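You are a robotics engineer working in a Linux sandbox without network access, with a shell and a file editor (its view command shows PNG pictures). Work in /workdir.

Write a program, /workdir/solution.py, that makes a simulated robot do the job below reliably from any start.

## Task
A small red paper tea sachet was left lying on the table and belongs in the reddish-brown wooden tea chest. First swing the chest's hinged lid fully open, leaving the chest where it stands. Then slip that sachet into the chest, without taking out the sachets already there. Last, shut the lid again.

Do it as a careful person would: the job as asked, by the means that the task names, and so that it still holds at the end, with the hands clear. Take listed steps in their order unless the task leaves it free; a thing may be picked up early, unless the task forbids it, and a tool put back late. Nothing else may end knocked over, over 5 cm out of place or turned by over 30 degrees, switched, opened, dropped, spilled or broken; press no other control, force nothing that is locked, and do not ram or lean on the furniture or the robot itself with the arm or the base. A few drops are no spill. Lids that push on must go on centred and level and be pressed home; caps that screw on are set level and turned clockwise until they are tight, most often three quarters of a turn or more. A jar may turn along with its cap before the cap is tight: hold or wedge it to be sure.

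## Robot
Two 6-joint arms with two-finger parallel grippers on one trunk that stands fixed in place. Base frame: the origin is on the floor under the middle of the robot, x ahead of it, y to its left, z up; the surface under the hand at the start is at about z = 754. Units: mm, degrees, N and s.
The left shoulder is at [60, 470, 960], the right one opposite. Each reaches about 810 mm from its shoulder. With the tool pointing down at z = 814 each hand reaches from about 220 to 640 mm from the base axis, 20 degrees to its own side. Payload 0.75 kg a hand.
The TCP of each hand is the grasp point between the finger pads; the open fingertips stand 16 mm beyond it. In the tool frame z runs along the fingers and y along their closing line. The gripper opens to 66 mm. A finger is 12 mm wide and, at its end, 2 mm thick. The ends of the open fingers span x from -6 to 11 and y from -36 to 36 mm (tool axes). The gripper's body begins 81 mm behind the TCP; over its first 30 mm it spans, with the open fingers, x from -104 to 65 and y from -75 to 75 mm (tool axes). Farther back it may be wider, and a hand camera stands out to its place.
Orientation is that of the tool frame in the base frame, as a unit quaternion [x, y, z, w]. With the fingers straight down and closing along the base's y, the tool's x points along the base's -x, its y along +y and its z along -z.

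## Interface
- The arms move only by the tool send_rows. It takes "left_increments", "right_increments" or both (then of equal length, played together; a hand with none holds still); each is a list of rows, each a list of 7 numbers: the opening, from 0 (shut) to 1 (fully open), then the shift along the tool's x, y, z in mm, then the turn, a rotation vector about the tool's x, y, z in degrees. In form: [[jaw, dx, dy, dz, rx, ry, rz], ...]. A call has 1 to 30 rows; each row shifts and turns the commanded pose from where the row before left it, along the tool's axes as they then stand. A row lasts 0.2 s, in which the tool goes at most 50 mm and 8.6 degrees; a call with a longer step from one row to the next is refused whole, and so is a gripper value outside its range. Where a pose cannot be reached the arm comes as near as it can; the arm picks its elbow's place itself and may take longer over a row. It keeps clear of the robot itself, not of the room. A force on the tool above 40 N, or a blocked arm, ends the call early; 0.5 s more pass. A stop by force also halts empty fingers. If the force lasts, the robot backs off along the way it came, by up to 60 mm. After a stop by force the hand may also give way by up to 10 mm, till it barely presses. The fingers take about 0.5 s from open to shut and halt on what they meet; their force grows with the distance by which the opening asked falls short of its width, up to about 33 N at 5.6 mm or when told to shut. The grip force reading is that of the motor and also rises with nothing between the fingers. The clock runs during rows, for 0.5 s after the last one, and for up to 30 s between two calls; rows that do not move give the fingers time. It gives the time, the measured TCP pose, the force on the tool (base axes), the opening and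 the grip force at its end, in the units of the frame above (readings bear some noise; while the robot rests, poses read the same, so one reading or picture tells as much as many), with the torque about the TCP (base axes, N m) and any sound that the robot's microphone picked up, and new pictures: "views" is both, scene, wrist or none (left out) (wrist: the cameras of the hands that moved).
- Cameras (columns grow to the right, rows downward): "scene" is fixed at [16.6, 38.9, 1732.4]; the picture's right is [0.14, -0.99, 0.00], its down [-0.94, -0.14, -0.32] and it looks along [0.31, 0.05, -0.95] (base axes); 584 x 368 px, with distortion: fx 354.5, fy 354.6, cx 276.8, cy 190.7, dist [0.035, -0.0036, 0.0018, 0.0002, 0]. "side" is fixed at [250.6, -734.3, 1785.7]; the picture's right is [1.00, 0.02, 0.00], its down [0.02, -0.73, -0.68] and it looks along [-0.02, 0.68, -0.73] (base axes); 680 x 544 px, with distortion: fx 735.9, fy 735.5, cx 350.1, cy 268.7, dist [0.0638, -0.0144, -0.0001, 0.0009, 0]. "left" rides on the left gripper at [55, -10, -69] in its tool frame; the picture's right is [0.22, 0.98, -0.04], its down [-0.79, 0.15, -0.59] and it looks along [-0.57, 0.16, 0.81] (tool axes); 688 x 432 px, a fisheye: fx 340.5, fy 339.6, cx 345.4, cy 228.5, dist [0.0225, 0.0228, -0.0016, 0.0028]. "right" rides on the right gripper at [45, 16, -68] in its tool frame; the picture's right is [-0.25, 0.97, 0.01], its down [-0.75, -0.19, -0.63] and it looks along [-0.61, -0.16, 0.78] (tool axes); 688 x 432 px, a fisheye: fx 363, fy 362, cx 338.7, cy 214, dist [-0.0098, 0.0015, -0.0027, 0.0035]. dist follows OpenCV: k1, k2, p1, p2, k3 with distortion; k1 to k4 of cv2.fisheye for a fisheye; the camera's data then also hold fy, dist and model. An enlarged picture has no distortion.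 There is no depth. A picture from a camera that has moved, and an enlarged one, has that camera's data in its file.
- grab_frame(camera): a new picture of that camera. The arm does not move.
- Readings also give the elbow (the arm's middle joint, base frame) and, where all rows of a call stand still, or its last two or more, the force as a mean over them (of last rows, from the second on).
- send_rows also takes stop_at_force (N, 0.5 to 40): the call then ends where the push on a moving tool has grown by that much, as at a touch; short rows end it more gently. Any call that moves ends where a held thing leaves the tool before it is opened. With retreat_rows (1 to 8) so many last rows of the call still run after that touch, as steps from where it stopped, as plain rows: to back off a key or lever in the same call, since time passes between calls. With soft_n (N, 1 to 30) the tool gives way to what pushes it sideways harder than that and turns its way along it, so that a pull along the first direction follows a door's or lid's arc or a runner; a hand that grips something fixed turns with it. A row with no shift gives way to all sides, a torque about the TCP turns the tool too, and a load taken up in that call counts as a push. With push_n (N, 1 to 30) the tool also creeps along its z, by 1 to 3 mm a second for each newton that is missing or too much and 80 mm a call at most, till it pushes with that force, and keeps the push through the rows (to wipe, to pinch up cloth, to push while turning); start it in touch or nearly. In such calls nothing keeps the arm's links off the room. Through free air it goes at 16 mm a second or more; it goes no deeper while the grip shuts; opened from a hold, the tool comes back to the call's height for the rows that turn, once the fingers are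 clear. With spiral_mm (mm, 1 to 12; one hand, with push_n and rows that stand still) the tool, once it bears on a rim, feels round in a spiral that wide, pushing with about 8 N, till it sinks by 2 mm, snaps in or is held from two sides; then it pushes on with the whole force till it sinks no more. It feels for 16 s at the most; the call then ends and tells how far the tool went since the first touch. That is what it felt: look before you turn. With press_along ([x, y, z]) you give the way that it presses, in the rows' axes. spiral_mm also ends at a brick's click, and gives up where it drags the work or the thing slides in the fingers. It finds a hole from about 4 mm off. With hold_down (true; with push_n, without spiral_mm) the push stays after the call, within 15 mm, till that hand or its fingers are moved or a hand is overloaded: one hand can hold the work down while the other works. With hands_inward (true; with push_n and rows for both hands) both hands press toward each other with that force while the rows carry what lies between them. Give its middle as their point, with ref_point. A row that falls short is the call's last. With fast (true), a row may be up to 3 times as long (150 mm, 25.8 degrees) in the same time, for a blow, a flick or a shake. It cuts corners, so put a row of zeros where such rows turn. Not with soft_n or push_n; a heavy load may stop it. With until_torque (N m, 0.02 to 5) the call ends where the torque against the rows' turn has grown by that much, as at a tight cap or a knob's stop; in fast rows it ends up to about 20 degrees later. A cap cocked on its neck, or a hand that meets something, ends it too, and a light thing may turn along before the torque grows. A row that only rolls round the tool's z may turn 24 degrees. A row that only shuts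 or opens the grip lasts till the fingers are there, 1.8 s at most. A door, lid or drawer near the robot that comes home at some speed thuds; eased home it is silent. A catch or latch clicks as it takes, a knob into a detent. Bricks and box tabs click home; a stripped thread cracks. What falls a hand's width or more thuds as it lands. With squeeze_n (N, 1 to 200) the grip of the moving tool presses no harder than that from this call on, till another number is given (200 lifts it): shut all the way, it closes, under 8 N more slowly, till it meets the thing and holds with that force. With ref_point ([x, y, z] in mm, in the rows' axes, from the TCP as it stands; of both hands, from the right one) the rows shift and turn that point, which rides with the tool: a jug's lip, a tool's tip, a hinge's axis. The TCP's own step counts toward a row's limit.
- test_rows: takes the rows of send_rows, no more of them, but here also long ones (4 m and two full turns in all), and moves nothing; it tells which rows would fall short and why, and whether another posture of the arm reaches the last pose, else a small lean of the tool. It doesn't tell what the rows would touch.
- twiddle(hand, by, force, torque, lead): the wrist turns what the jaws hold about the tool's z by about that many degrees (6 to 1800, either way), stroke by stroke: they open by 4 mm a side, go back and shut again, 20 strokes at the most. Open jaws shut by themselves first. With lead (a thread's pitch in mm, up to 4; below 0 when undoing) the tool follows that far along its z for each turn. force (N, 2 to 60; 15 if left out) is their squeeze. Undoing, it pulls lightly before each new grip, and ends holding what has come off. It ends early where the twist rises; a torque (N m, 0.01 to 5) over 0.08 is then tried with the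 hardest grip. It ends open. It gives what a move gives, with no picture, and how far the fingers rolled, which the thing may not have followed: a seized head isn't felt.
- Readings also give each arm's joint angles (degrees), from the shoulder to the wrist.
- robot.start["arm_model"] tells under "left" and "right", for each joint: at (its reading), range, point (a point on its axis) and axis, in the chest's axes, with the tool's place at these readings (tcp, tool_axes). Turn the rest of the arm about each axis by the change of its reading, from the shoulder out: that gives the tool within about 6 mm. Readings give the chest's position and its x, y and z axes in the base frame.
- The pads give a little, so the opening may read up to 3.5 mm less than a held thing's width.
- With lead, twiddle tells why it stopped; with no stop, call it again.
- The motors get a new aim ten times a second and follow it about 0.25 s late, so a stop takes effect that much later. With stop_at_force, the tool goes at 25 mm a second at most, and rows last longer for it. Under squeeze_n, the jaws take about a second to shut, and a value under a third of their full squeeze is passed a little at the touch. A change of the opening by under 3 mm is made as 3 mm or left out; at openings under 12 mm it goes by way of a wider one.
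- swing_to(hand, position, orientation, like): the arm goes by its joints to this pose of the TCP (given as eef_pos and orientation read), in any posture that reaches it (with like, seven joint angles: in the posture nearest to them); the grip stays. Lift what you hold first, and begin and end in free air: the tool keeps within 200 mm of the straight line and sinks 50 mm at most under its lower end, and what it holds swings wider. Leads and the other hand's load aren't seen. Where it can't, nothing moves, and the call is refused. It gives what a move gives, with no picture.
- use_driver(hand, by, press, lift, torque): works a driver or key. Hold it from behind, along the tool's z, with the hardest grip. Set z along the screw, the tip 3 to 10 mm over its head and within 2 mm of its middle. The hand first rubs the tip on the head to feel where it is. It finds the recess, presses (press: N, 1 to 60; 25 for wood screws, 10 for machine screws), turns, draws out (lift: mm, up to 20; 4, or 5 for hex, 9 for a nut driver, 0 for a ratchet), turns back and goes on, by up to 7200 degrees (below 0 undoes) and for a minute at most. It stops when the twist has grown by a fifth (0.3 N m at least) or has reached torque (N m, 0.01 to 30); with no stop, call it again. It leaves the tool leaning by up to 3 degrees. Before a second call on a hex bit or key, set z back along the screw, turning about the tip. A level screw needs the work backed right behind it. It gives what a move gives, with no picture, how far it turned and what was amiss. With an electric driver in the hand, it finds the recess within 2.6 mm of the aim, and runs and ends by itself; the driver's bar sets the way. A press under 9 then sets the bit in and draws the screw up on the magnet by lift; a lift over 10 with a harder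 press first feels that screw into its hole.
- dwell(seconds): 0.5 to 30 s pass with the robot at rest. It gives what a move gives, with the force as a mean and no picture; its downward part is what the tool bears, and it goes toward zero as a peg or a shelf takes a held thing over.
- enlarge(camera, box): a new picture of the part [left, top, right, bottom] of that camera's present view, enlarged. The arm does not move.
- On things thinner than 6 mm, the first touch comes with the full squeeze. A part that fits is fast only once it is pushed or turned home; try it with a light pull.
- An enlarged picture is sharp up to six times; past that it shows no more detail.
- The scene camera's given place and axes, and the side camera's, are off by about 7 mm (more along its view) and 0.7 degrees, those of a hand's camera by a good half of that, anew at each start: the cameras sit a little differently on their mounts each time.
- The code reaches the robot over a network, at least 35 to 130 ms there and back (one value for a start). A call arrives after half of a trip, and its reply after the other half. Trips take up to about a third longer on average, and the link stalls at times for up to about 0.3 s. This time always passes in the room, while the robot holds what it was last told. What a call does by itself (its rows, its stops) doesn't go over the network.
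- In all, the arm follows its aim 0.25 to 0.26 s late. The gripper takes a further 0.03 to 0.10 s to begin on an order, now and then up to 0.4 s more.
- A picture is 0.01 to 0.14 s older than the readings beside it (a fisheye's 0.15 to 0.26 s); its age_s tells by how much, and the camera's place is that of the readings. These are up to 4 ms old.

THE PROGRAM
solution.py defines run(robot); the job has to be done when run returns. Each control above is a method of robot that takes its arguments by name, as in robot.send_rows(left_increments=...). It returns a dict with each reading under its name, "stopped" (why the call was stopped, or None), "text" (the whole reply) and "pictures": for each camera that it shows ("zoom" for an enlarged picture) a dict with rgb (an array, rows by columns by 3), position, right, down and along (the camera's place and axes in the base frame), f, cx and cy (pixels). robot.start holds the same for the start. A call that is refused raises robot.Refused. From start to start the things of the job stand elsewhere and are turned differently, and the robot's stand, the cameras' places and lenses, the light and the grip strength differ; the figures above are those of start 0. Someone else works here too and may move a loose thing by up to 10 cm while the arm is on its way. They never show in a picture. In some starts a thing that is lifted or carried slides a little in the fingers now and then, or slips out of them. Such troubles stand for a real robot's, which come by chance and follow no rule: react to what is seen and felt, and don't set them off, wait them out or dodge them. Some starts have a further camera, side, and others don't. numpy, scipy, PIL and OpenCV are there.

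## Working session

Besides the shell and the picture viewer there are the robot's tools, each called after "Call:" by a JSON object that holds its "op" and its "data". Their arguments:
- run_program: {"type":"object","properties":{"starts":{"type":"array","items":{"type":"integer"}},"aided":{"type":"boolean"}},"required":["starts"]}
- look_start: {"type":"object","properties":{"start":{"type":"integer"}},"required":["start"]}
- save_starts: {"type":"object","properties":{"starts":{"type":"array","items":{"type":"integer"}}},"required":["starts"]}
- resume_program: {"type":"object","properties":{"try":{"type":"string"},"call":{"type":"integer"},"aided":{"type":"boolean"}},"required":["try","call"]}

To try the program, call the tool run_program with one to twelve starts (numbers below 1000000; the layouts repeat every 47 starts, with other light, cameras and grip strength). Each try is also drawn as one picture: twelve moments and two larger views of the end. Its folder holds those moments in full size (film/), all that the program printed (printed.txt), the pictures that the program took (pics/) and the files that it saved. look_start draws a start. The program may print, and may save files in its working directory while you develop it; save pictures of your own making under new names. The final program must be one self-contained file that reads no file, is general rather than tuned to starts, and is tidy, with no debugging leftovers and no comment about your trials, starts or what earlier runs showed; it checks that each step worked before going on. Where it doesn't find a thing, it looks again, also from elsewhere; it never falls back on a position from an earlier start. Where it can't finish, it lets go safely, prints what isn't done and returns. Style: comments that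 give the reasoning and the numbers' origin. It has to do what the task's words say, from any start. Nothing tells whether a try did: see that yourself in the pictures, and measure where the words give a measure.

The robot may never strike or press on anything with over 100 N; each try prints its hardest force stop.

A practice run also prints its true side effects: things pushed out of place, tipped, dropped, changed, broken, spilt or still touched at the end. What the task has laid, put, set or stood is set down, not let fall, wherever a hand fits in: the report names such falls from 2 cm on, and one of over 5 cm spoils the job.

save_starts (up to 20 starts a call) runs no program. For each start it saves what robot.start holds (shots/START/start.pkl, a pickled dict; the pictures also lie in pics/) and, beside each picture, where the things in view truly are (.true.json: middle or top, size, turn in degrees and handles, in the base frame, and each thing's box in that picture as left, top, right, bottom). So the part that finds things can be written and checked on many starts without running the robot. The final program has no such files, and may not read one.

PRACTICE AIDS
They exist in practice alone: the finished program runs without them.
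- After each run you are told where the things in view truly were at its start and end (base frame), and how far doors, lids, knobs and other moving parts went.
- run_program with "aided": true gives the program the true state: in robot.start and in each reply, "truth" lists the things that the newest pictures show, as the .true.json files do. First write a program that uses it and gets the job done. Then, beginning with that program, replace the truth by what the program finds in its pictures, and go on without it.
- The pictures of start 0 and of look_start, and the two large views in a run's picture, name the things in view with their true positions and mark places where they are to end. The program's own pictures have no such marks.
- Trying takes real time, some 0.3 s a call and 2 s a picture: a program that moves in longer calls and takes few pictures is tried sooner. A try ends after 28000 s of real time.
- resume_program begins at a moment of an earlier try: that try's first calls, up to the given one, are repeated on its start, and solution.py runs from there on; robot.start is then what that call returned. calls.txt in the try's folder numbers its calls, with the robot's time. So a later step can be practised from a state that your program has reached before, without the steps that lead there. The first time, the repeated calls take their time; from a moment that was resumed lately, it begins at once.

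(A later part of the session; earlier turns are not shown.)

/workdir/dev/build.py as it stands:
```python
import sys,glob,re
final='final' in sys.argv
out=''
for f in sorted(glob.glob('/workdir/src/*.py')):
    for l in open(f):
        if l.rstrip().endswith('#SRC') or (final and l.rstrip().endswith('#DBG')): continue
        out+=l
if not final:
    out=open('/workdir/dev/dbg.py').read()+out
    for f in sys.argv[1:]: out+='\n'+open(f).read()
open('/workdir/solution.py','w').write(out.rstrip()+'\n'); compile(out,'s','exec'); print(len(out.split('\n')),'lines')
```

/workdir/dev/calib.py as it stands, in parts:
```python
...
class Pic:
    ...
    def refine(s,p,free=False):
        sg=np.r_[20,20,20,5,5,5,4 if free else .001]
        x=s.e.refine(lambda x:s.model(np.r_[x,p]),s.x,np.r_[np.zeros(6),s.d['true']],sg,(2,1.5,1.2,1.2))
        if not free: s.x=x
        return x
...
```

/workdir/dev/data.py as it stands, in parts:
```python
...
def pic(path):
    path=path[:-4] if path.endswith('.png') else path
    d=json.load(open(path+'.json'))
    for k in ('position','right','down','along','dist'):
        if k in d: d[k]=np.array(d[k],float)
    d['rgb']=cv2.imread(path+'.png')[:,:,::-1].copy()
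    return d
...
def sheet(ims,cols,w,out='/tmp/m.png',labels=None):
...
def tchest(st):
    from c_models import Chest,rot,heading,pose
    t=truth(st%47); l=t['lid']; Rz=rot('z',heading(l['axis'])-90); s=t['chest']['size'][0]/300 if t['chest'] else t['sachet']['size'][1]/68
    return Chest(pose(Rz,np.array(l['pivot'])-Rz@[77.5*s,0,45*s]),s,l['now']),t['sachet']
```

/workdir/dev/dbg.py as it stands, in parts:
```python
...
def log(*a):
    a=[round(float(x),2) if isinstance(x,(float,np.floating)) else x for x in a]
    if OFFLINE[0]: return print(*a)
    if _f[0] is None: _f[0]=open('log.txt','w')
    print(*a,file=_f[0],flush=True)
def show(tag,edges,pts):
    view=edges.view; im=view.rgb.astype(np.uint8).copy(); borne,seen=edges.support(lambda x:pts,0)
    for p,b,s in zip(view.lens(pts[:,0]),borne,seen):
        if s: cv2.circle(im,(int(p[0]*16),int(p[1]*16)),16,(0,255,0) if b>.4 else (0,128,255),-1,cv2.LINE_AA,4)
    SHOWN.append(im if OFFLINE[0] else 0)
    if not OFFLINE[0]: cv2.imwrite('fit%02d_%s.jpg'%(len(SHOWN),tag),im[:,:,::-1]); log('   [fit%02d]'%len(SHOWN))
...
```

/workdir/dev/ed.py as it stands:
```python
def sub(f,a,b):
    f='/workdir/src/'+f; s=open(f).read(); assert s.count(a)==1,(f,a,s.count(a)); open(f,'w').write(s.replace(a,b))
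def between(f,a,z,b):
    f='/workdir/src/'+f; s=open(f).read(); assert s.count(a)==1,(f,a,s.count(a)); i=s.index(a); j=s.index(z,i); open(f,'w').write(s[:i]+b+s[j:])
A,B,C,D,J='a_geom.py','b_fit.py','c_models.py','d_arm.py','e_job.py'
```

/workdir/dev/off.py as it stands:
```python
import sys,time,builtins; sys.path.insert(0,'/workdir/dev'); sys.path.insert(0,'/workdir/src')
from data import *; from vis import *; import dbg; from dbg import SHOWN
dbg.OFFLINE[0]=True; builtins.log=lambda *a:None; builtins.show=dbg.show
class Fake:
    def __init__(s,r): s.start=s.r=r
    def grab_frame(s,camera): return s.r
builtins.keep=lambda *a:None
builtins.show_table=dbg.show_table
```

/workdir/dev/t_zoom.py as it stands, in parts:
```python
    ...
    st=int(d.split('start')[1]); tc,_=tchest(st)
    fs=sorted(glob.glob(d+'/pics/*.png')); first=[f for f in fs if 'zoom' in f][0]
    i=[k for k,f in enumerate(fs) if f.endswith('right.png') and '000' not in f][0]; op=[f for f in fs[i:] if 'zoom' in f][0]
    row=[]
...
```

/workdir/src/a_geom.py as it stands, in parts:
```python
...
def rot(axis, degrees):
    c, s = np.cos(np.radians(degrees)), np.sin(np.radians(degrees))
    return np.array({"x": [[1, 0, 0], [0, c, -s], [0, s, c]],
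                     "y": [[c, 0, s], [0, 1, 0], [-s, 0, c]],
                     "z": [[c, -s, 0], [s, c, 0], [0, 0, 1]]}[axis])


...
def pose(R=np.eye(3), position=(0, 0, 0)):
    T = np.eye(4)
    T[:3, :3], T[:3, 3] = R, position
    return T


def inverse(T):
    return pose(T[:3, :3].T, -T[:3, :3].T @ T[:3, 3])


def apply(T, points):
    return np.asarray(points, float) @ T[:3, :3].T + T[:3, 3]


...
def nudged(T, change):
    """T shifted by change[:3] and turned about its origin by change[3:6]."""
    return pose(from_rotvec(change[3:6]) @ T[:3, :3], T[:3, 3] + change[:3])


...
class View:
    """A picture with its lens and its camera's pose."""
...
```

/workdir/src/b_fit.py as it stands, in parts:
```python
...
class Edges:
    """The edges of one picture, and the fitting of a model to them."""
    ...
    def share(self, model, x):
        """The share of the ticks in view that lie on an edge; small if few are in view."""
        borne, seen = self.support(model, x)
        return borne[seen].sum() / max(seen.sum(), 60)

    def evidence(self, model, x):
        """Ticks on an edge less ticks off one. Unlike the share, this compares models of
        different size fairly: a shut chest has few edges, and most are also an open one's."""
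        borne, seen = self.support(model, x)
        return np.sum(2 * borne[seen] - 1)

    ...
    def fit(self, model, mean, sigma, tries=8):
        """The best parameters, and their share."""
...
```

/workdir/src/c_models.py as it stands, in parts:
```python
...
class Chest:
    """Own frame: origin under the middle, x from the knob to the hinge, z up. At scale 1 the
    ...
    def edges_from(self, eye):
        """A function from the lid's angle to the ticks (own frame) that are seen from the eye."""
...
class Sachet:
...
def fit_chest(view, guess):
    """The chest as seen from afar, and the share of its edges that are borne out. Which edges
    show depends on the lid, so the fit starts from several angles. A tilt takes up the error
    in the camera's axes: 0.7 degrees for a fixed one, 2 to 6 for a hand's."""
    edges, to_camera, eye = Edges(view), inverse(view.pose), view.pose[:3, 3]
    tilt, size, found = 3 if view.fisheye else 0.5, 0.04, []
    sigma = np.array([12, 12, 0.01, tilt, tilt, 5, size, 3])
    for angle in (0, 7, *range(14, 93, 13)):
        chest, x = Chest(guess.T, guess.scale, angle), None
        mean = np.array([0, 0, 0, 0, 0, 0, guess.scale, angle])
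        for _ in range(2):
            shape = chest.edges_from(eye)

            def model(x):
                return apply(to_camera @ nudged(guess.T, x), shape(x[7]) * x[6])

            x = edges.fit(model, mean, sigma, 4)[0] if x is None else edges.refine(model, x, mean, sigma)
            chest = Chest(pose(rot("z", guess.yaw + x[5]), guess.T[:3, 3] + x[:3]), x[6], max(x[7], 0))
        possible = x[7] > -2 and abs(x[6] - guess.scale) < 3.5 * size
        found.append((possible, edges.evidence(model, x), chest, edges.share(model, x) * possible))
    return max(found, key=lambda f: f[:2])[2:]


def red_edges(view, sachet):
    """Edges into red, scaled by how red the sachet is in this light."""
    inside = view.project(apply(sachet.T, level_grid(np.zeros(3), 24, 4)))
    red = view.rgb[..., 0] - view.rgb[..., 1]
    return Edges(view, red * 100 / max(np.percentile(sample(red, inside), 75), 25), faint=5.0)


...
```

View /tmp/m.png

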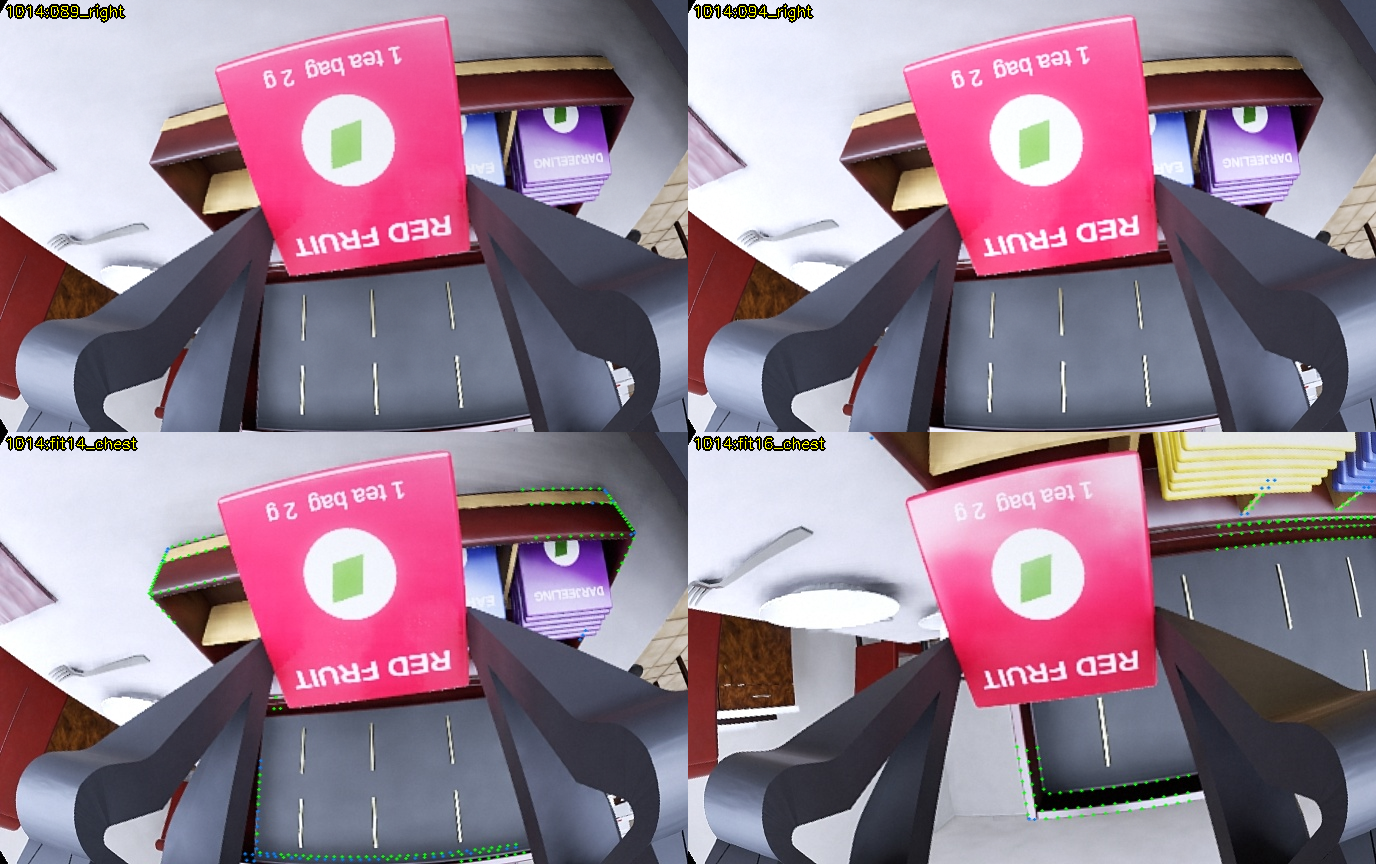

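Call:
{"op": "run_program", "data": {"starts": [1017,1009,66,60,1018,25,12,1005], "aided": true}}

```text
start 1017: the program ran to its end; ended at 217 s after 181 calls; force stops 0; side effects: none; picture: runs/042_start1017/film.png
truly, at the start (base frame, mm): tea chest lid middle [468.0, 7.0, 818.0], turned to -0.0 degrees (shut 0.0, open 92.0); tea sachet middle [298.0, -41.0, 752.0], turned 35.0 degrees; tea chest middle [468.0, 7.0, 771.0], turned -105.0 degrees; napkin middle [289.0, -362.0, 750.0], its own corners [[344.0, -272.0, 750.0], [343.0, -273.0, 751.0], [322.0, -460.0, 751.0], [325.0, -460.0, 750.0]], 52% lying open; fork middle [409.0, -340.0, 756.0], turned -65.0 degrees
truly, at the end (base frame, mm): tea chest lid middle [475.0, 0.0, 818.0], turned to -0.0 degrees (shut 0.0, open 92.0); tea sachet middle [412.0, -92.0, 776.0], turned 77.0 degrees; napkin middle [289.0, -362.0, 750.0], its own corners [[344.0, -272.0, 750.0], [343.0, -273.0, 751.0], [322.0, -460.0, 751.0], [325.0, -460.0, 750.0]], 52% lying open; fork middle [409.0, -340.0, 756.0], turned -65.0 degrees; bread plate middle [557.0, -334.0, 760.0], turned 114.0 degrees
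truly, parts that move: tea chest lid turns from 0 (shut) to 92 (open) degrees: -0 at the start, -0 to 92 on the way, -0 at the end
Done: the sachet is in the chest and the lid is shut.

start 1009: the program ran to its end; ended at 192 s after 169 calls; force stops 0; side effects: none; picture: runs/042_start1009/film.png
truly, at the start (base frame, mm): tea chest lid middle [536.0, 131.0, 831.0], turned to 11.9 degrees (shut 0.0, open 92.0); tea sachet middle [287.0, -41.0, 748.0], turned 90.0 degrees; tea sachet middle [454.0, 221.0, 781.0], turned -76.0 degrees; tea sachet middle [471.0, 151.0, 781.0], turned -76.0 degrees; tea sachet middle [488.0, 83.0, 781.0], turned -76.0 degrees; tea chest middle [529.0, 129.0, 767.0], turned -76.0 degrees; napkin middle [277.0, -299.0, 746.0], its own corners [[333.0, -209.0, 746.0], [332.0, -210.0, 747.0], [309.0, -397.0, 747.0], [312.0, -397.0, 746.0]], 52% lying open; fork middle [432.0, -274.0, 751.0], turned -105.0 degrees
truly, at the end (base frame, mm): tea chest lid middle [528.0, 128.0, 816.0], turned to -0.0 degrees (shut 0.0, open 92.0); tea sachet middle [514.0, 14.0, 772.0], turned 103.0 degrees; napkin middle [277.0, -299.0, 746.0], its own corners [[333.0, -209.0, 746.0], [332.0, -210.0, 747.0], [309.0, -397.0, 747.0], [312.0, -397.0, 746.0]], 52% lying open; fork middle [432.0, -274.0, 751.0], turned -105.0 degrees
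truly, parts that move: tea chest lid turns from 0 (shut) to 92 (open) degrees: 11.9 at the start, -0 to 92 on the way, -0 at the end
Done: the sachet is in the chest and the lid is shut.

start 66: the program ran to its end; ended at 189 s after 170 calls; force stops 0; side effects: none; picture: runs/042_start66/film.png
truly, at the start (base frame, mm): tea chest lid middle [562.0, 80.0, 826.0], turned to -0.0 degrees (shut 0.0, open 92.0); tea sachet middle [438.0, -73.0, 753.0], turned 89.0 degrees; tea chest middle [562.0, 80.0, 774.0], turned -79.0 degrees; napkin middle [307.0, -289.0, 751.0], its own corners [[357.0, -195.0, 751.0], [356.0, -196.0, 752.0], [347.0, -385.0, 752.0], [349.0, -384.0, 751.0]], 52% lying open
truly, at the end (base frame, mm): tea chest lid middle [556.0, 79.0, 826.0], turned to -0.0 degrees (shut 0.0, open 92.0); tea sachet middle [546.0, -42.0, 779.0], turned -75.0 degrees; napkin middle [307.0, -289.0, 751.0], its own corners [[357.0, -195.0, 751.0], [356.0, -196.0, 752.0], [347.0, -385.0, 752.0], [349.0, -384.0, 751.0]], 52% lying open; fork middle [432.0, -316.0, 757.0], turned -52.0 degrees
truly, parts that move: tea chest lid turns from 0 (shut) to 92 (open) degrees: -0 at the start, -0 to 92 on the way, -0 at the end
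Done: the sachet is in the chest and the lid is shut.

start 60: the program ran to its end; ended at 203 s after 177 calls; force stops 0; side effects: none; picture: runs/042_start60/film.png
truly, at the start (base frame, mm): tea chest lid middle [523.0, -3.0, 827.0], turned to 6.2 degrees (shut 0.0, open 92.0); tea sachet middle [352.0, -177.0, 750.0], turned -106.0 degrees; tea sachet middle [479.0, 44.0, 783.0], turned -103.0 degrees; tea sachet middle [496.0, 115.0, 783.0], turned -103.0 degrees; tea sachet middle [462.0, -25.0, 783.0], turned -103.0 degrees; napkin middle [256.0, -394.0, 748.0], its own corners [[306.0, -300.0, 748.0], [305.0, -301.0, 749.0], [294.0, -489.0, 749.0], [297.0, -489.0, 748.0]], 52% lying open; tea chest middle [520.0, -2.0, 770.0], turned -103.0 degrees; fork middle [414.0, -425.0, 754.0], turned -47.0 degrees; bread plate middle [544.0, -339.0, 758.0], turned 112.0 degrees
truly, at the end (base frame, mm): tea chest lid middle [520.0, -6.0, 819.0], turned to -0.0 degrees (shut 0.0, open 92.0); tea sachet middle [454.0, -102.0, 775.0], turned -104.0 degrees; napkin middle [256.0, -394.0, 748.0], its own corners [[306.0, -300.0, 748.0], [305.0, -301.0, 749.0], [294.0, -489.0, 749.0], [297.0, -489.0, 748.0]], 52% lying open; fork middle [414.0, -425.0, 754.0], turned -47.0 degrees; bread plate middle [544.0, -339.0, 758.0], turned 112.0 degrees
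truly, parts that move: tea chest lid turns from 0 (shut) to 92 (open) degrees: 6.2 at the start, -0 to 92 on the way, -0 at the end
Done: the sachet is in the chest and the lid is shut.

start 1018: the program ran to its end; ended at 261 s after 244 calls; force stops 0; side effects: none; picture: runs/042_start1018/film.png
truly, at the start (base frame, mm): tea chest lid middle [453.0, 53.0, 830.0], turned to 9.6 degrees (shut 0.0, open 92.0); tea sachet middle [320.0, -24.0, 749.0], turned -152.0 degrees; tea sachet middle [373.0, 144.0, 782.0], turned -76.0 degrees; tea sachet middle [390.0, 74.0, 782.0], turned -76.0 degrees; tea sachet middle [407.0, 6.0, 782.0], turned -76.0 degrees; tea chest middle [448.0, 52.0, 768.0], turned -76.0 degrees; fork middle [373.0, -278.0, 752.0], turned -101.0 degrees; napkin middle [272.0, -317.0, 747.0], its own corners [[314.0, -220.0, 747.0], [314.0, -221.0, 748.0], [318.0, -409.0, 748.0], [320.0, -409.0, 747.0]], 52% lying open; bread plate middle [517.0, -290.0, 757.0], turned 104.0 degrees
truly, at the end (base frame, mm): tea chest lid middle [452.0, 51.0, 817.0], turned to -0.0 degrees (shut 0.0, open 92.0); tea sachet middle [438.0, -65.0, 773.0], turned -77.0 degrees; tea chest top [452.0, 51.0, 752.0], turned -77.0 degrees; napkin middle [272.0, -317.0, 747.0], its own corners [[314.0, -220.0, 747.0], [314.0, -221.0, 748.0], [318.0, -409.0, 748.0], [320.0, -409.0, 747.0]], 52% lying open; fork middle [373.0, -278.0, 752.0], turned -101.0 degrees; bread plate middle [517.0, -290.0, 757.0], turned 104.0 degrees; tea sachet middle [379.0, 144.0, 782.0], turned -77.0 degrees; tea sachet middle [384.0, 146.0, 782.0], turned -77.0 degrees; tea sachet middle [390.0, 146.0, 782.0], turned -77.0 degrees; tea sachet middle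 [401.0, 150.0, 782.0], turned -77.0 degrees; tea sachet middle [396.0, 147.0, 782.0], turned -77.0 degrees; tea sachet middle [407.0, 150.0, 782.0], turned -77.0 degrees
truly, parts that move: tea chest lid turns from 0 (shut) to 92 (open) degrees: 9.6 at the start, -0 to 92 on the way, -0 at the end
Setback while trying to shut the lid: the hand camera does not show the chest where it was
Done: the sachet is in the chest and the lid is shut.

start 25: the program ran to its end; ended at 235 s after 211 calls; force stops 0; side effects: none; picture: runs/042_start25/film.png
truly, at the start (base frame, mm): tea chest lid middle [545.0, 142.0, 818.0], turned to -0.0 degrees (shut 0.0, open 92.0); tea sachet middle [384.0, -7.0, 750.0], turned -63.0 degrees; napkin middle [287.0, -336.0, 748.0], its own corners [[343.0, -246.0, 748.0], [342.0, -247.0, 749.0], [320.0, -434.0, 749.0], [322.0, -434.0, 748.0]], 52% lying open; fork middle [392.0, -315.0, 754.0], turned -114.0 degrees; tea chest middle [545.0, 142.0, 770.0], turned -115.0 degrees
truly, at the end (base frame, mm): tea chest lid middle [546.0, 138.0, 818.0], turned to -0.0 degrees (shut 0.0, open 92.0); tea sachet middle [463.0, 60.0, 774.0], turned 64.0 degrees; napkin middle [287.0, -336.0, 748.0], its own corners [[343.0, -246.0, 748.0], [342.0, -247.0, 749.0], [320.0, -434.0, 749.0], [322.0, -434.0, 748.0]], 52% lying open; fork middle [392.0, -315.0, 754.0], turned -114.0 degrees; bread plate middle [506.0, -334.0, 758.0], turned 145.0 degrees
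truly, parts that move: tea chest lid turns from 0 (shut) to 92 (open) degrees: -0 at the start, -0 to 92 on the way, -0 at the end
Setback while trying to put the sachet into the chest: stopped in row 30 (left hand): the held thing left the tool; the commanded pose is now the measured one
Done: the sachet is in the chest and the lid is shut.

start 12: the program ran to its end; ended at 203 s after 184 calls; force stops 0; side effects: none; picture: runs/042_start12/film.png
truly, at the start (base frame, mm): tea chest lid middle [597.0, 40.0, 858.0], turned to 17.1 degrees (shut 0.0, open 92.0); tea sachet middle [414.0, -132.0, 760.0], turned -23.0 degrees; tea sachet middle [545.0, 164.0, 796.0], turned -97.0 degrees; tea sachet middle [535.0, 87.0, 796.0], turned -97.0 degrees; tea sachet middle [525.0, 11.0, 796.0], turned -97.0 degrees; napkin middle [373.0, -384.0, 758.0], its own corners [[421.0, -289.0, 758.0], [420.0, -290.0, 759.0], [414.0, -478.0, 758.0], [417.0, -478.0, 758.0]], 52% lying open; tea chest middle [585.0, 42.0, 781.0], turned -97.0 degrees; fork middle [496.0, -385.0, 763.0], turned -103.0 degrees
truly, at the end (base frame, mm): tea chest lid middle [603.0, 35.0, 834.0], turned to -0.0 degrees (shut 0.0, open 92.0); tea sachet middle [550.0, -78.0, 787.0], turned -96.0 degrees; napkin middle [373.0, -384.0, 758.0], its own corners [[421.0, -289.0, 758.0], [420.0, -290.0, 759.0], [414.0, -478.0, 758.0], [417.0, -478.0, 758.0]], 52% lying open; fork middle [496.0, -385.0, 763.0], turned -103.0 degrees
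truly, parts that move: tea chest lid turns from 0 (shut) to 92 (open) degrees: 17.1 at the start, -0 to 92 on the way, -0 at the end
Setback while trying to put the sachet into the chest: the sachet is no longer where it was
Done: the sachet is in the chest and the lid is shut.

start 1005: the program ran to its end; ended at 187 s after 169 calls; force stops 0; side effects: none; picture: runs/042_start1005/film.png
truly, at the start (base frame, mm): tea chest lid middle [462.0, 86.0, 847.0], turned to 9.7 degrees (shut 0.0, open 92.0); tea sachet middle [300.0, 11.0, 759.0], turned 145.0 degrees; tea sachet middle [386.0, 192.0, 795.0], turned -82.0 degrees; tea sachet middle [397.0, 115.0, 795.0], turned -82.0 degrees; tea sachet middle [407.0, 40.0, 795.0], turned -82.0 degrees; tea chest middle [456.0, 85.0, 781.0], turned -82.0 degrees; napkin middle [198.0, -346.0, 757.0], its own corners [[255.0, -257.0, 757.0], [255.0, -258.0, 758.0], [230.0, -445.0, 758.0], [232.0, -444.0, 757.0]], 52% lying open
truly, at the end (base frame, mm): tea chest lid middle [461.0, 82.0, 833.0], turned to -0.0 degrees (shut 0.0, open 92.0); tea sachet middle [433.0, -39.0, 786.0], turned 97.0 degrees; fork middle [311.0, -362.0, 763.0], turned -105.0 degrees; napkin middle [198.0, -346.0, 757.0], its own corners [[255.0, -257.0, 757.0], [255.0, -258.0, 758.0], [230.0, -445.0, 758.0], [232.0, -444.0, 757.0]], 52% lying open; bread plate middle [497.0, -334.0, 767.0], turned 145.0 degrees
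truly, parts that move: tea chest lid turns from 0 (shut) to 92 (open) degrees: 9.7 at the start, -0 to 92 on the way, -0 at the end
Done: the sachet is in the chest and the lid is shut.
```

```bash
cd /workdir; python3 dev/pushes.py 42; dev/sm 42
```

```text
042:1005  | to  78.0 e  -2.6 F -11.8 s 78.8 t 79.1 d  0 | to  93.0 e  -6.3 F -19.3 s 92.0 t 92.0 d  6 || scene 90.0
042:1009  | to  78.0 e  -2.3 F -12.8 s 75.2 t 75.2 d  0 | to  96.9 e  -4.7 F -19.1 s 92.0 t 92.0 d  2 || scene 88.15
042:1017  | to  78.0 e  -2.8 F -14.7 s 72.2 t 72.1 d  0 | to 101.1 e  -2.1 F -18.5 s 92.0 t 92.0 d  0 || scene 90.33
042:1018  | to  78.0 e  -3.6 F -11.0 s 74.8 t 74.7 d  0 | to  97.5 e  -6.0 F -17.5 s 92.0 t 92.0 d  3 || scene 94.19
042:12    | to  78.0 e  -1.2 F -15.1 s 78.6 t 78.9 d  0 | to  93.0 e  -1.7 F -16.6 s 92.0 t 92.0 d  4 || scene 92.83
042:25    | to  78.0 e  -1.4 F -18.3 s 74.6 t 74.9 d  0 | to  97.8 e  -1.3 F -24.8 s 92.0 t 92.0 d  6 || scene 91.23
042:60    | to  78.0 e  -2.7 F -16.9 s 74.8 t 74.4 d  0 | to  97.6 e  -3.1 F -19.7 s 91.3 t 91.4 d  0 | to  99.7 e  -3.2 F -21.0 s 92.0 t 92.0 d  2 || scene 91.01
042:66    | to  78.0 e  -1.1 F -12.0 s 74.7 t 74.5 d  0 | to  97.7 e  -2.3 F -16.4 s 92.0 t 91.9 d  0 || scene 91.41
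12: SC15 <17> k g11 <44> <79> <92> SC93 SC93 pick:r21 !!the sachet is no longer where it was!! SC93 pick:r28 a0.4 H87 H84 H84 H53 low12 SC93 in28/0 SC93 <92> k g10 <40> <0> SC0 | sh 0.61 0.03 l.83 r.85 t 200 [18. -5. 0. 1.1] lid -0.0 sachet [550.0, -78.0, 787.0] -96.0 36 65.0
25: SC7 <0> k g14 <46> <75> <92> SC91 SC91 pick:l-0 slid pick:l11 a0.6 H86 STOP(stopped in row 30 (left hand): the held thing left the ) !!stopped in row 30 (left hand): the held thing left the tool; t!! SC91 in1/0 pick:l9 a-0.5 H94 H89 H92 H64 low15 SC91 in36/1 SC91 <92> k g13 <41> <0> SC6 | sh 0.68 0.87 l.86 r.85 t 232 [0. -5. 0. -1.3] lid -0.0 sachet [463.0, 60.0, 774.0] 64.0 34 59.0
60: SC10 <5> k g13 <44> <75> <91> <92> SC91 SC93 pick:r19 a-0.9 H95 H84 H84 H60 low10 SC93 in36/2 SC91 <92> k g11 <44> <0> SC5 | sh 0.63 0.89 l.82 r.82 t 199 [0. -4. 0. -0.6] lid -0.0 sachet [454.0, -102.0, 775.0] -104.0 35 60.0
66: SC2 <0> k g13 <45> <75> <92> SC91 SC92 pick:r12 a0.6 H97 H89 H88 H75 low10 SC92 in30/1 SC92 <92> k g11 <45> <0> SC3 | sh 0.62 0.91 l.81 r.8 r.82 t 186 [-7. 4. 0. 4.7] lid -0.0 sachet [546.0, -42.0, 779.0] -75.0 35 63.0
1005: SC5 <9> k g13 <48> <79> <92> SC90 SC90 pick:r12 a-0.7 H54 H45 H51 H43 low14 SC90 in30/5 SC90 <92> k g10 <41> <0> SC2 | sh 0.6 0.91 l.86 r.74 r.84 t 183 [5. -5. 0. -1.1] lid -0.0 sachet [433.0, -39.0, 786.0] 97.0 35 64.0
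1009: SC7 <12> k g13 <46> <75> <92> SC88 SC88 pick:r22 a-0.3 H94 H81 H90 H64 low20 SC88 in17/2 SC88 <92> k g13 <42> <0> SC7 | sh 0.58 0.87 l.79 l.77 l.78 l.78 t 189 [0. -3. 0. -0.6] lid -0.0 sachet [514.0, 14.0, 772.0] 103.0 35 59.0
1017: SC6(0.67) SC0(0.37) SC0(0.3) <0> k g13 <44> <72> <92> SC90 SC91 pick:r18 a-0.5 H96 H80 H80 H38 low10 !!braced!! SC90 in26/0 SC91 <92> k g11 <44> <0> SC5(0.66) SC5(0.67) SC0(0.39) SC0(0.18) | sh 0.64 0.88 l.83 r.79 r.82 t 208 [8. -5. 0. 2.4] lid -0.0 sachet [412.0, -92.0, 776.0] 77.0 34 58.0
1018: SC15 <9> k g13 <45> <75> <92> SC94 SC94 sa:scene(0.76) sa:scene(0.34) sa:scene(0.34) sa:scene(0.01) sa:scene(0.26) sa:side(0.79) pick:r3 slid sa:scene(0.75) sa:scene(0.35) sa:scene(0.34) sa:scene(0.26) sa:scene(0.18) sa:side(0.78) sa:side(0.3) sa:side(0.21) sa:side(0.29) sa:side(0.16) sa:left(0.92) pick:r15 a-0.5 H87 H78 H78 H72 low15 SC94 in31/7 SC94 <92> !!the hand camera does not show the chest where it was!! SC94 <92> k g14 <46> <0> SC1 | sh 0.45 0.91 l.86 r.84 t 257 [5. -2. 0. 0.] lid -0.0 sachet [438.0, -65.0, 773.0] -77.0 35 60.0
```

```bash
cd /workdir/dev; cat > /tmp/t.py <<'EOF'
import sys; sys.path.insert(0,'/workdir/dev')
from off import *; import c_models; from c_models import *
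d='/workdir/runs/040_start1018'; tc,_=tchest(1018); print(tc.scale)
fs=sorted(glob.glob(d+'/pics/*.png')); first=[f for f in fs if 'zoom' in f][0]
i=[k for k,f in enumerate(fs) if f.endswith('right.png') and '000' not in f][0]; op=[f for f in fs[i:] if 'zoom' in f][0]
g=Chest(pose(tc.T[:3,:3],np.r_[tc.T[:2,3],750]),1.0,0)
c,s=fit_chest(View(pic(first)),g); view=View(pic(op)); print(c.T[:3,3],c.scale,view.size)
guess=c; edges,to_camera,eye=Edges(view),inverse(view.pose),view.pose[:3,3]; ims=[view.rgb.astype(np.uint8)]
for size in (.04,.015,.003):
  for angle in (79,92):
    sigma=np.array([12,12,.01,.5,.5,5,size,3]); chest,x=Chest(guess.T,guess.scale,angle),None; mean=np.array([0,0,0,0,0,0,guess.scale,angle])
    for _ in range(2):
        shape=chest.edges_from(eye); model=lambda x:apply(to_camera@nudged(guess.T,x),shape(x[7])*x[6])
        x=edges.fit(model,mean,sigma,4)[0] if x is None else edges.refine(model,x,mean,sigma)
        chest=Chest(pose(rot('z',guess.yaw+x[5]),guess.T[:3,3]+x[:3]),x[6],max(x[7],0))
    print(size,angle,x,round(x[6],3),edges.evidence(model,x),edges.share(model,x))
  show('',edges,model(x)); ims.append(SHOWN[-1])
sheet(ims,2,800)
EOF
python3 /tmp/t.py; grep -n -B6 -A3 "SETBACK" ../runs/042_start1018/log.txt | cut -c1-160; grep "^sachet" ../runs/042_start1018/log.txt | awk '$NF>0.6'
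```

```text
0.9933333333333333
[448.1  55.1 750. ] 0.9787467044092143 [584 372]
0.04 79 [ 3.5  0.3 -0.   0.1  0.1 -0.5  1.  81. ] 0.953 20.502164093939406 0.531541790913753
0.04 92 [ 3.3  0.3 -0.   0.5 -0.2 -0.5  1.  94.2] 0.952 216.90408603253462 0.7839058717703333
0.015 79 [ 3.5  0.3 -0.   0.2  0.1 -0.5  1.  81. ] 0.953 20.535236374204278 0.5315926713449296
0.015 92 [ 3.3  0.3 -0.   0.5 -0.3 -0.5  1.  94.2] 0.952 215.5317924059618 0.7821096759240338
0.003 79 [ 4.4 -0.6 -0.   0.  -0.8 -0.5  1.  81.6] 0.964 -9.328494134235356 0.4856484705627148
0.003 92 [ 6.8 -0.5  0.  -0.2  0.1 -0.4  1.  91.2] 0.987 227.3627299693369 0.833376436905186
192-  sight chest [-2.1 -4.4 -1.8] [-0.7  0.3  0.1] angle 92.0 share 0.45
193-  move r 186.8 [ 425.7 -193.7  976.1] err [-1.1 -0.8 -4.2] [-0.4  0.7 -0.1] F [15.4, 5.1, -3.7] op 0.0 q [  17.    9.  114.   66.   54. -109.]
194-  move r 187.8 [ 424.7 -194.5 1040. ] err [-0.1 -1.8 -4.1] [ 0.   0.5 -0.1] F [-0.1, 0.2, -8.7] op 0.0 q [ 17.   4. 107.  58.  59. -96.]
195-  swing r 189.9 [ 270. -450. 1080.] [ 8.6 -9.3 -2.5] [  5. -26. 112.  -2.  94.   3.] None
196- let go
197-   TRUTH chest moved [ 3.  -3.   0.  -0.6] lid 92.0 sachet [438.0, -66.0, 774.0] -77.0 37 60.0
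198:SETBACK the hand camera does not show the chest where it was
199-  move l 191.4 [ 449.9   54.3 1002.2] err [-0.2  0.5 -1.6] [ 0.   0.2 -0.1] F [10.4, -19.4, -3.6] op 44.6 q [ 66.  35.  79. -81.  75. 110.]
200-  move l 192.2 [ 449.7   54.8 1040. ] err [-0.8  1.3 -1.1] [ 0.   0.3 -0.1] F [-1.0, 3.9, -7.9] op 44.6 q [ 66.  32.  76. -79.  76. 104.]
201-  swing l 194.6 [ 270.  450. 1080.] [-0.1 -4.   0.7] [  6. -26. 111.   0.  98.   7.] None
sachet scene [321.9 -19.3 752.5] -62.88 w 57.94 57.1 0.76
sachet side [329.1 -33.7 752.5] -62.91 w 56.52 57.1 0.79
sachet scene [305.2 -20.8 752.5] -62.93 w 57.97 57.1 0.75
sachet side [312.9 -36.4 752.5] -62.85 w 57.96 57.1 0.78
sachet left [298.8 -19.4 752.5] -63.04 w 58.09 57.1 0.92
```

View /tmp/m.png

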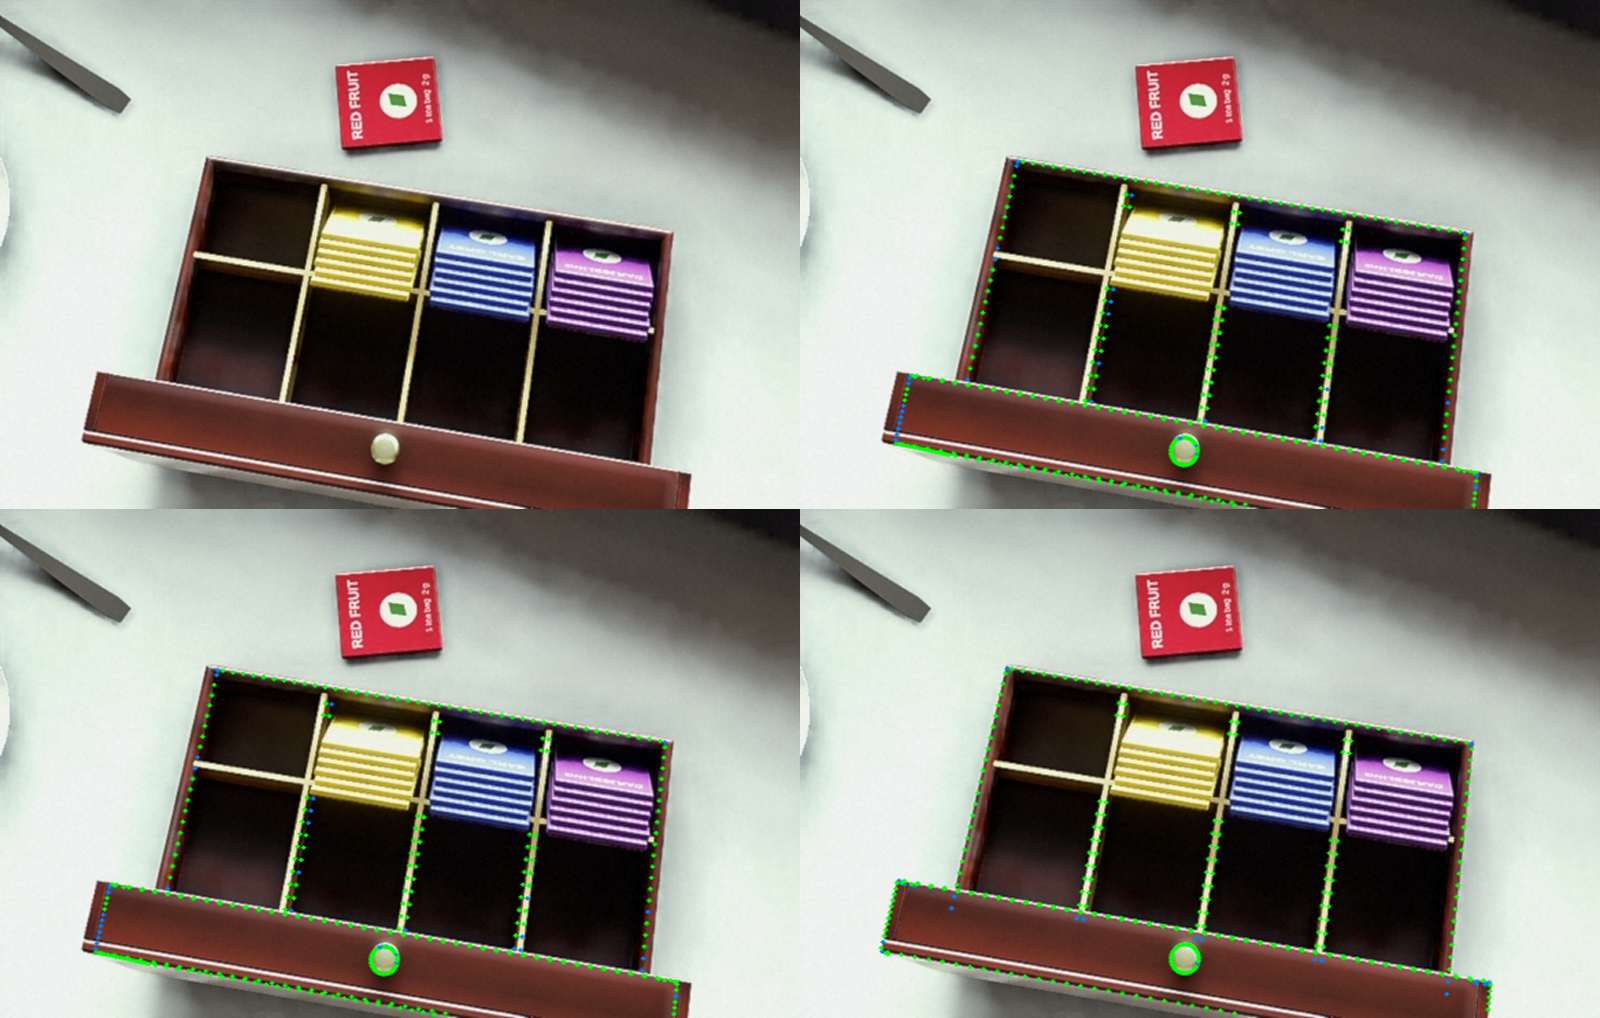

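```bash
cd /workdir; python3 - <<'EOF'
import sys; sys.path.insert(0,'dev')
from ed import *
between(C,'''    tilt, size, found = 3 if view.fisheye else 0.5, 0.04, []''','''def red_edges(''','''    tilt = 3 if view.fisheye else 0.5

    def attempt(angle, scale, scale_doubt):
        chest, x = Chest(guess.T, scale, angle), None
        mean, sigma = np.r_[np.zeros(6), scale, angle], np.r_[12, 12, 0.01, tilt, tilt, 5, scale_doubt, 3]
        for _ in range(2):
            shape = chest.edges_from(eye)

            def model(x):
                return apply(to_camera @ nudged(guess.T, x), shape(x[7]) * x[6])

            x = edges.fit(model, mean, sigma, 4)[0] if x is None else edges.refine(model, x, mean, sigma)
            chest = Chest(pose(rot("z", guess.yaw + x[5]), guess.T[:3, 3] + x[:3]), x[6], max(x[7], 0))
        possible = x[7] > -2 and abs(x[6] - guess.scale) < 0.14
        return possible, edges.evidence(model, x), chest, edges.share(model, x) * possible

    chest, share = max((attempt(angle, guess.scale, 0.04) for angle in (0, 7, *range(14, 93, 13))),
                       key=lambda found: found[:2])[2:]
    # The walls' inner edges may have been taken for the outer ones, which lie 4 % further out.
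    wider = attempt(chest.angle, chest.scale * 1.04, 0.005)[2:]
    log('  wider', chest.scale * 100, share, wider[0].scale * 100, wider[1]); fit_chest.both = (chest, share), wider  #DBG
    return wider if wider[1] > share else (chest, share)


''')
EOF
cd dev; cat > t_zoom.py <<'EOF'
from off import *; import c_models; from c_models import *
seen=set()
for r in sys.argv[1:]:
  for d in sorted(glob.glob('/workdir/runs/%03d_start*'%int(r))):
    st=int(d.split('start')[1])
    if st in seen: continue
    seen.add(st); tc,_=tchest(st)
    fs=sorted(glob.glob(d+'/pics/*.png')); first=[f for f in fs if 'zoom' in f][0]
    try: i=[k for k,f in enumerate(fs) if f.endswith('right.png') and '000' not in f][0]; op=[f for f in fs[i:] if 'zoom' in f][0]
    except IndexError: continue
    c=Chest(pose(tc.T[:3,:3],np.r_[tc.T[:2,3],750]),1.0,0); o=[]
    for f in (first,op):
        c2,s=fit_chest(View(pic(f)),c); c=c2 if s>.5 else c
        (a,sa),(b,sb)=fit_chest.both; o.append('%5.1f %.2f a%4.1f -> %5.1f %.2f a%4.1f %s'%(100*(a.scale-tc.scale),sa,a.angle,100*(b.scale-tc.scale),sb,b.angle,'*' if sb>sa else ' '))
    print('%4d'%st,*o,sep=' | ',flush=True)
EOF
(timeout 570 python3 t_zoom.py 40 35 > /tmp/z1 &  timeout 570 python3 t_zoom.py 25 27 30 31 > /tmp/z2; wait); cat /tmp/z1 /tmp/z2
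```

```text
1013 |   1.8 0.81 a 3.2 ->   2.8 0.69 a 0.0   |   1.0 0.76 a92.8 ->   2.4 0.77 a92.3 *
1014 |  -0.9 0.78 a 7.6 ->  -0.4 0.75 a 6.7   |  -1.0 0.87 a92.0 ->  -0.8 0.86 a91.5  
1015 |   1.3 0.00 a 0.0 ->   5.3 0.00 a 0.0   |   1.1 0.84 a91.1 ->   1.4 0.83 a90.8  
1016 |   1.9 0.84 a 0.0 ->   2.4 0.82 a 0.0   |   1.8 0.90 a90.5 ->   2.0 0.90 a90.3 *
1017 |  -1.3 0.67 a 5.8 ->  -0.2 0.00 a 0.0   |  -0.6 0.79 a87.4 ->  -0.3 0.79 a87.9  
1018 |  -1.5 0.82 a15.1 ->  -1.0 0.75 a13.1   |  -4.2 0.78 a94.2 ->  -0.5 0.83 a91.1 *
1019 |   0.5 0.78 a 1.3 ->   1.1 0.75 a 0.0   |   0.7 0.83 a91.9 ->   0.9 0.83 a91.5  
1020 |   0.1 0.82 a 0.4 ->   2.6 0.00 a 0.0   |   0.3 0.87 a92.3 ->   0.8 0.87 a91.9  
1021 |  -0.6 0.78 a 3.0 ->  -0.0 0.76 a 1.0   |  -0.1 0.76 a91.0 ->   0.2 0.76 a90.9  
1022 |   0.8 0.79 a 1.0 ->   2.9 0.00 a 0.0   |   1.0 0.80 a91.5 ->   1.5 0.78 a92.4  
1023 |  -0.8 0.70 a19.1 ->   2.0 0.65 a10.0   |   0.0 0.79 a91.8 ->   0.7 0.73 a90.8  
1024 |  -0.3 0.84 a 0.0 ->   0.7 0.00 a 0.0   |   0.3 0.76 a91.9 ->   0.7 0.74 a91.6  
1001 |  -1.0 0.72 a20.6 ->  -0.0 0.73 a13.9 * |  -0.4 0.87 a90.5 ->  -0.2 0.86 a90.1  
1002 |  -0.3 0.74 a12.3 ->   0.5 0.69 a12.9   |   0.3 0.77 a91.2 ->   1.0 0.81 a90.1 *
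1003 |  -0.1 0.72 a 1.8 ->   0.5 0.70 a 1.0   |  -0.9 0.84 a92.2 ->  -0.6 0.86 a90.5 *
1004 |  -0.2 0.81 a 1.7 ->   0.3 0.78 a 0.8   |   0.3 0.85 a91.2 ->   0.4 0.84 a91.5  
1005 |   3.3 0.73 a 5.4 ->   5.9 0.00 a 0.0   |   3.1 0.85 a90.0 ->   3.3 0.83 a90.0  
1006 |   1.0 0.76 a 5.0 ->   2.2 0.00 a 0.0   |   1.1 0.81 a92.1 ->   1.5 0.80 a91.9  
1007 |  -2.7 0.75 a 7.9 ->  -1.7 0.69 a 4.1   |  -1.1 0.88 a91.5 ->  -0.9 0.88 a91.4 *
1008 |  -0.0 0.65 a17.7 ->   1.1 0.64 a11.7   |   0.4 0.85 a91.1 ->   0.7 0.84 a90.8  
1009 |  -2.0 0.77 a10.2 ->  -1.0 0.75 a 6.6   |  -1.1 0.86 a88.2 ->  -0.8 0.83 a87.8  
1010 |  -1.3 0.85 a 0.5 ->  -0.9 0.85 a 0.0 * |  -1.1 0.89 a91.1 ->  -0.9 0.89 a90.7  
1011 |  -0.1 0.80 a 0.0 ->   0.4 0.79 a 0.0   |  -0.2 0.86 a91.6 ->  -0.0 0.85 a91.6  
1012 |  -2.7 0.72 a11.6 ->  -0.1 0.00 a 0.0   |  -0.7 0.85 a91.4 ->  -0.4 0.85 a91.2 *
  56 |   1.1 0.86 a13.2 ->   1.7 0.83 a11.3   |   1.1 0.89 a91.9 ->   1.4 0.88 a91.7  
  68 |   1.5 0.81 a17.1 ->   4.4 0.71 a 2.9   |   1.2 0.86 a90.3 ->   1.6 0.84 a89.8  
  70 |  -1.6 0.82 a 2.3 ->   0.5 0.00 a 0.0   |  -1.3 0.81 a90.9 ->  -1.0 0.81 a91.7 *
  80 |  -0.5 0.80 a 8.5 ->   0.4 0.72 a 5.4   |  -0.2 0.82 a91.9 ->   0.1 0.81 a91.8  
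  81 |  -0.1 0.82 a 1.7 ->   1.7 0.00 a 0.0   |  -0.4 0.82 a90.8 ->  -0.0 0.81 a91.1  
  83 |   1.6 0.74 a19.4 ->   2.2 0.72 a18.7   |   0.9 0.83 a91.4 ->   1.6 0.78 a92.4  
  84 |  -1.0 0.78 a 3.4 ->  -0.1 0.66 a 0.0   |  -0.5 0.81 a91.5 ->  -0.2 0.81 a91.6  
  85 |  -1.3 0.71 a13.8 ->   0.4 0.62 a 2.8   |  -1.3 0.81 a92.6 ->  -0.8 0.81 a92.0  
  86 |   0.6 0.77 a 4.1 ->   1.1 0.74 a 2.3   |   1.5 0.86 a91.5 ->   1.7 0.86 a91.3  
  88 |   0.9 0.79 a13.9 ->   2.5 0.75 a13.5   |   1.0 0.82 a91.3 ->   1.2 0.82 a91.0  
  12 |   2.3 0.84 a14.5 ->   2.9 0.81 a13.9   |   1.6 0.79 a92.8 ->   2.6 0.80 a92.6 *
 150 |  -0.7 0.67 a13.6 ->   0.6 0.60 a 9.5   |  -0.2 0.77 a92.0 ->   0.8 0.73 a91.5  
  19 |  -1.3 0.82 a 5.0 ->   0.5 0.00 a 0.0   |  -0.3 0.89 a90.3 ->  -0.1 0.89 a90.0  
  21 |   0.4 0.78 a16.2 ->   0.6 0.77 a16.3   |   0.4 0.86 a91.8 ->   0.6 0.85 a91.5  
  22 |  -1.0 0.80 a 7.0 ->  -0.7 0.79 a11.6   |  -0.6 0.85 a87.3 ->  -0.7 0.83 a91.6  
  43 |   1.3 0.82 a 4.4 ->   3.4 0.00 a 0.0   |   0.7 0.85 a90.4 ->   1.2 0.80 a91.9  
  64 |  -0.1 0.61 a 8.3 ->   1.9 0.00 a 0.0   |   1.4 0.87 a90.9 ->   1.6 0.86 a90.7  
  75 |   1.8 0.72 a 2.5 ->   3.5 0.66 a 3.0   |   2.4 0.81 a90.7 ->   2.3 0.80 a92.2  
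  79 |   0.5 0.76 a 1.0 ->   1.5 0.70 a 0.0   |  -0.0 0.82 a91.1 ->   0.7 0.83 a91.4 *
   9 |   0.6 0.73 a 8.5 ->   1.2 0.72 a10.6   |   0.3 0.90 a91.7 ->   0.6 0.90 a91.4  
 106 |   0.1 0.69 a19.7 ->   1.3 0.65 a14.6   |   0.4 0.86 a91.2 ->   0.9 0.87 a90.7 *
  17 |  -2.7 0.85 a 3.5 ->  -1.1 0.75 a 0.0   |  -1.1 0.83 a91.6 ->  -0.6 0.83 a91.3  
   2 |  -2.3 0.77 a 0.0 ->  -0.4 0.69 a 0.0   |  -1.2 0.76 a92.2 ->  -0.4 0.72 a92.1  
  25 |  -2.6 0.82 a 6.6 ->  -0.8 0.68 a 0.0   |  -1.4 0.88 a91.2 ->  -0.7 0.85 a90.9  
  26 |   0.2 0.76 a 2.8 ->   2.0 0.00 a 0.0   |   0.6 0.78 a49.4 ->   1.1 0.78 a49.2 *
   6 |   0.3 0.76 a 6.5 ->   2.5 0.68 a 0.0   |   0.0 0.83 a91.3 ->   0.3 0.82 a90.9  
   8 |  -0.3 0.78 a 8.7 ->   1.9 0.00 a 0.0   |  -0.7 0.77 a91.4 ->  -0.1 0.74 a92.4  
  13 |  -0.9 0.82 a 0.0 ->   1.1 0.77 a 0.0   |  -0.1 0.82 a92.8 ->   0.1 0.82 a92.6 *
  20 |  -0.2 0.87 a 0.5 ->   0.2 0.87 a 0.0 * |  -0.2 0.90 a91.3 ->  -0.0 0.90 a91.0  
  34 |   0.4 0.80 a 1.8 ->   0.8 0.79 a 0.5   |   0.8 0.83 a91.2 ->   1.0 0.83 a91.2  
  44 |   0.8 0.81 a 0.0 ->   1.3 0.79 a 0.0   |   0.6 0.86 a92.6 ->   0.9 0.85 a92.2  
  55 |   0.0 0.65 a 3.4 ->   0.3 0.60 a 9.7   |  -1.4 0.79 a91.2 ->  -0.9 0.80 a90.9 *
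```

```bash
cd /workdir/dev; cat t_scene.py; ls ../shots | wc -l; grep -H "^chest " ../runs/0[234]*/log.txt | awk '$NF>0.42 && $NF<0.645' | cut -c8-110
```

```text
import sys,time; sys.path.insert(0,'/workdir/dev'); sys.path.insert(0,'/workdir/src')
from data import *; from c_models import *; from vis import *
np.set_printoptions(precision=1,suppress=True,linewidth=200)
E_=[]
for st in list(range(60))+[100+s for s in S8]:
    r=start(st) if st<100 else run(8,st-100)['park']; tc,ts=tchest(st%100)
    v=View(r['pictures']['scene']); e=Edges(v); t0=time.time()
    c=red_rectangles(v,level_grid((500,0,TABLE_Z+60),600,5),(175,315),.12,2)
    fs=[fit_chest(e,Chest(shifted(T,-60*UP),1,0),(0,7,14,21)) for T in c]
    i=0; ch=fs[i][0]
    if st>=100: ch,q=fit_chest(Edges(View(run(8,st-100)['zchest']['pictures']['zoom'])),Chest(shifted(c[0],-60*UP),1,0),(0,7,14,21)); fs.append((ch,q))
    er=np.r_[(ch.T[:2,3]-tc.T[:2,3]),ch.yaw-tc.yaw,100*(ch.scale/tc.scale-1),ch.angle-tc.angle]; E_.append(er)
    if st>=100 or (np.abs(er)>[30,30,3,4,4]).any() or fs[0][1]<.6: print(st,er,[round(float(f[1]),2) for f in fs],round(time.time()-t0,1))
print(np.median(E_,0),np.median(np.abs(E_),0))
60
/023_start30/log.txt:chest side [468.9 -19.1 750. ] -15.72 0.98 0 0.45
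/025_start88/log.txt:chest scene [274.5 528.3 750. ] 3.82 1.0 0 0.44
/027_start150/log.txt:chest scene [ 587.2 -524.2  750. ] -90.7 0.99 45.81 0.46
/029_start106/log.txt:chest scene [628.2 373.  750. ] -90.49 1.02 19.13 0.55
/030_start106/log.txt:chest scene [628.5 373.  750. ] -90.49 1.02 19.06 0.54
/030_start150/log.txt:chest scene [ 587.3 -524.2  750. ] -90.67 0.99 45.8 0.46
```

```bash
cd /workdir; sed -i "s/; fit_chest.both = (chest, share), wider  #DBG/  #DBG/" src/c_models.py; cp -r src old/src_042; python3 dev/build.py final; grep -n "log(\|tell(\|show(\|keep(" solution.py | grep -v np.log; awk 'length>112' solution.py | wc -l
```

```text
1527 lines
0
```

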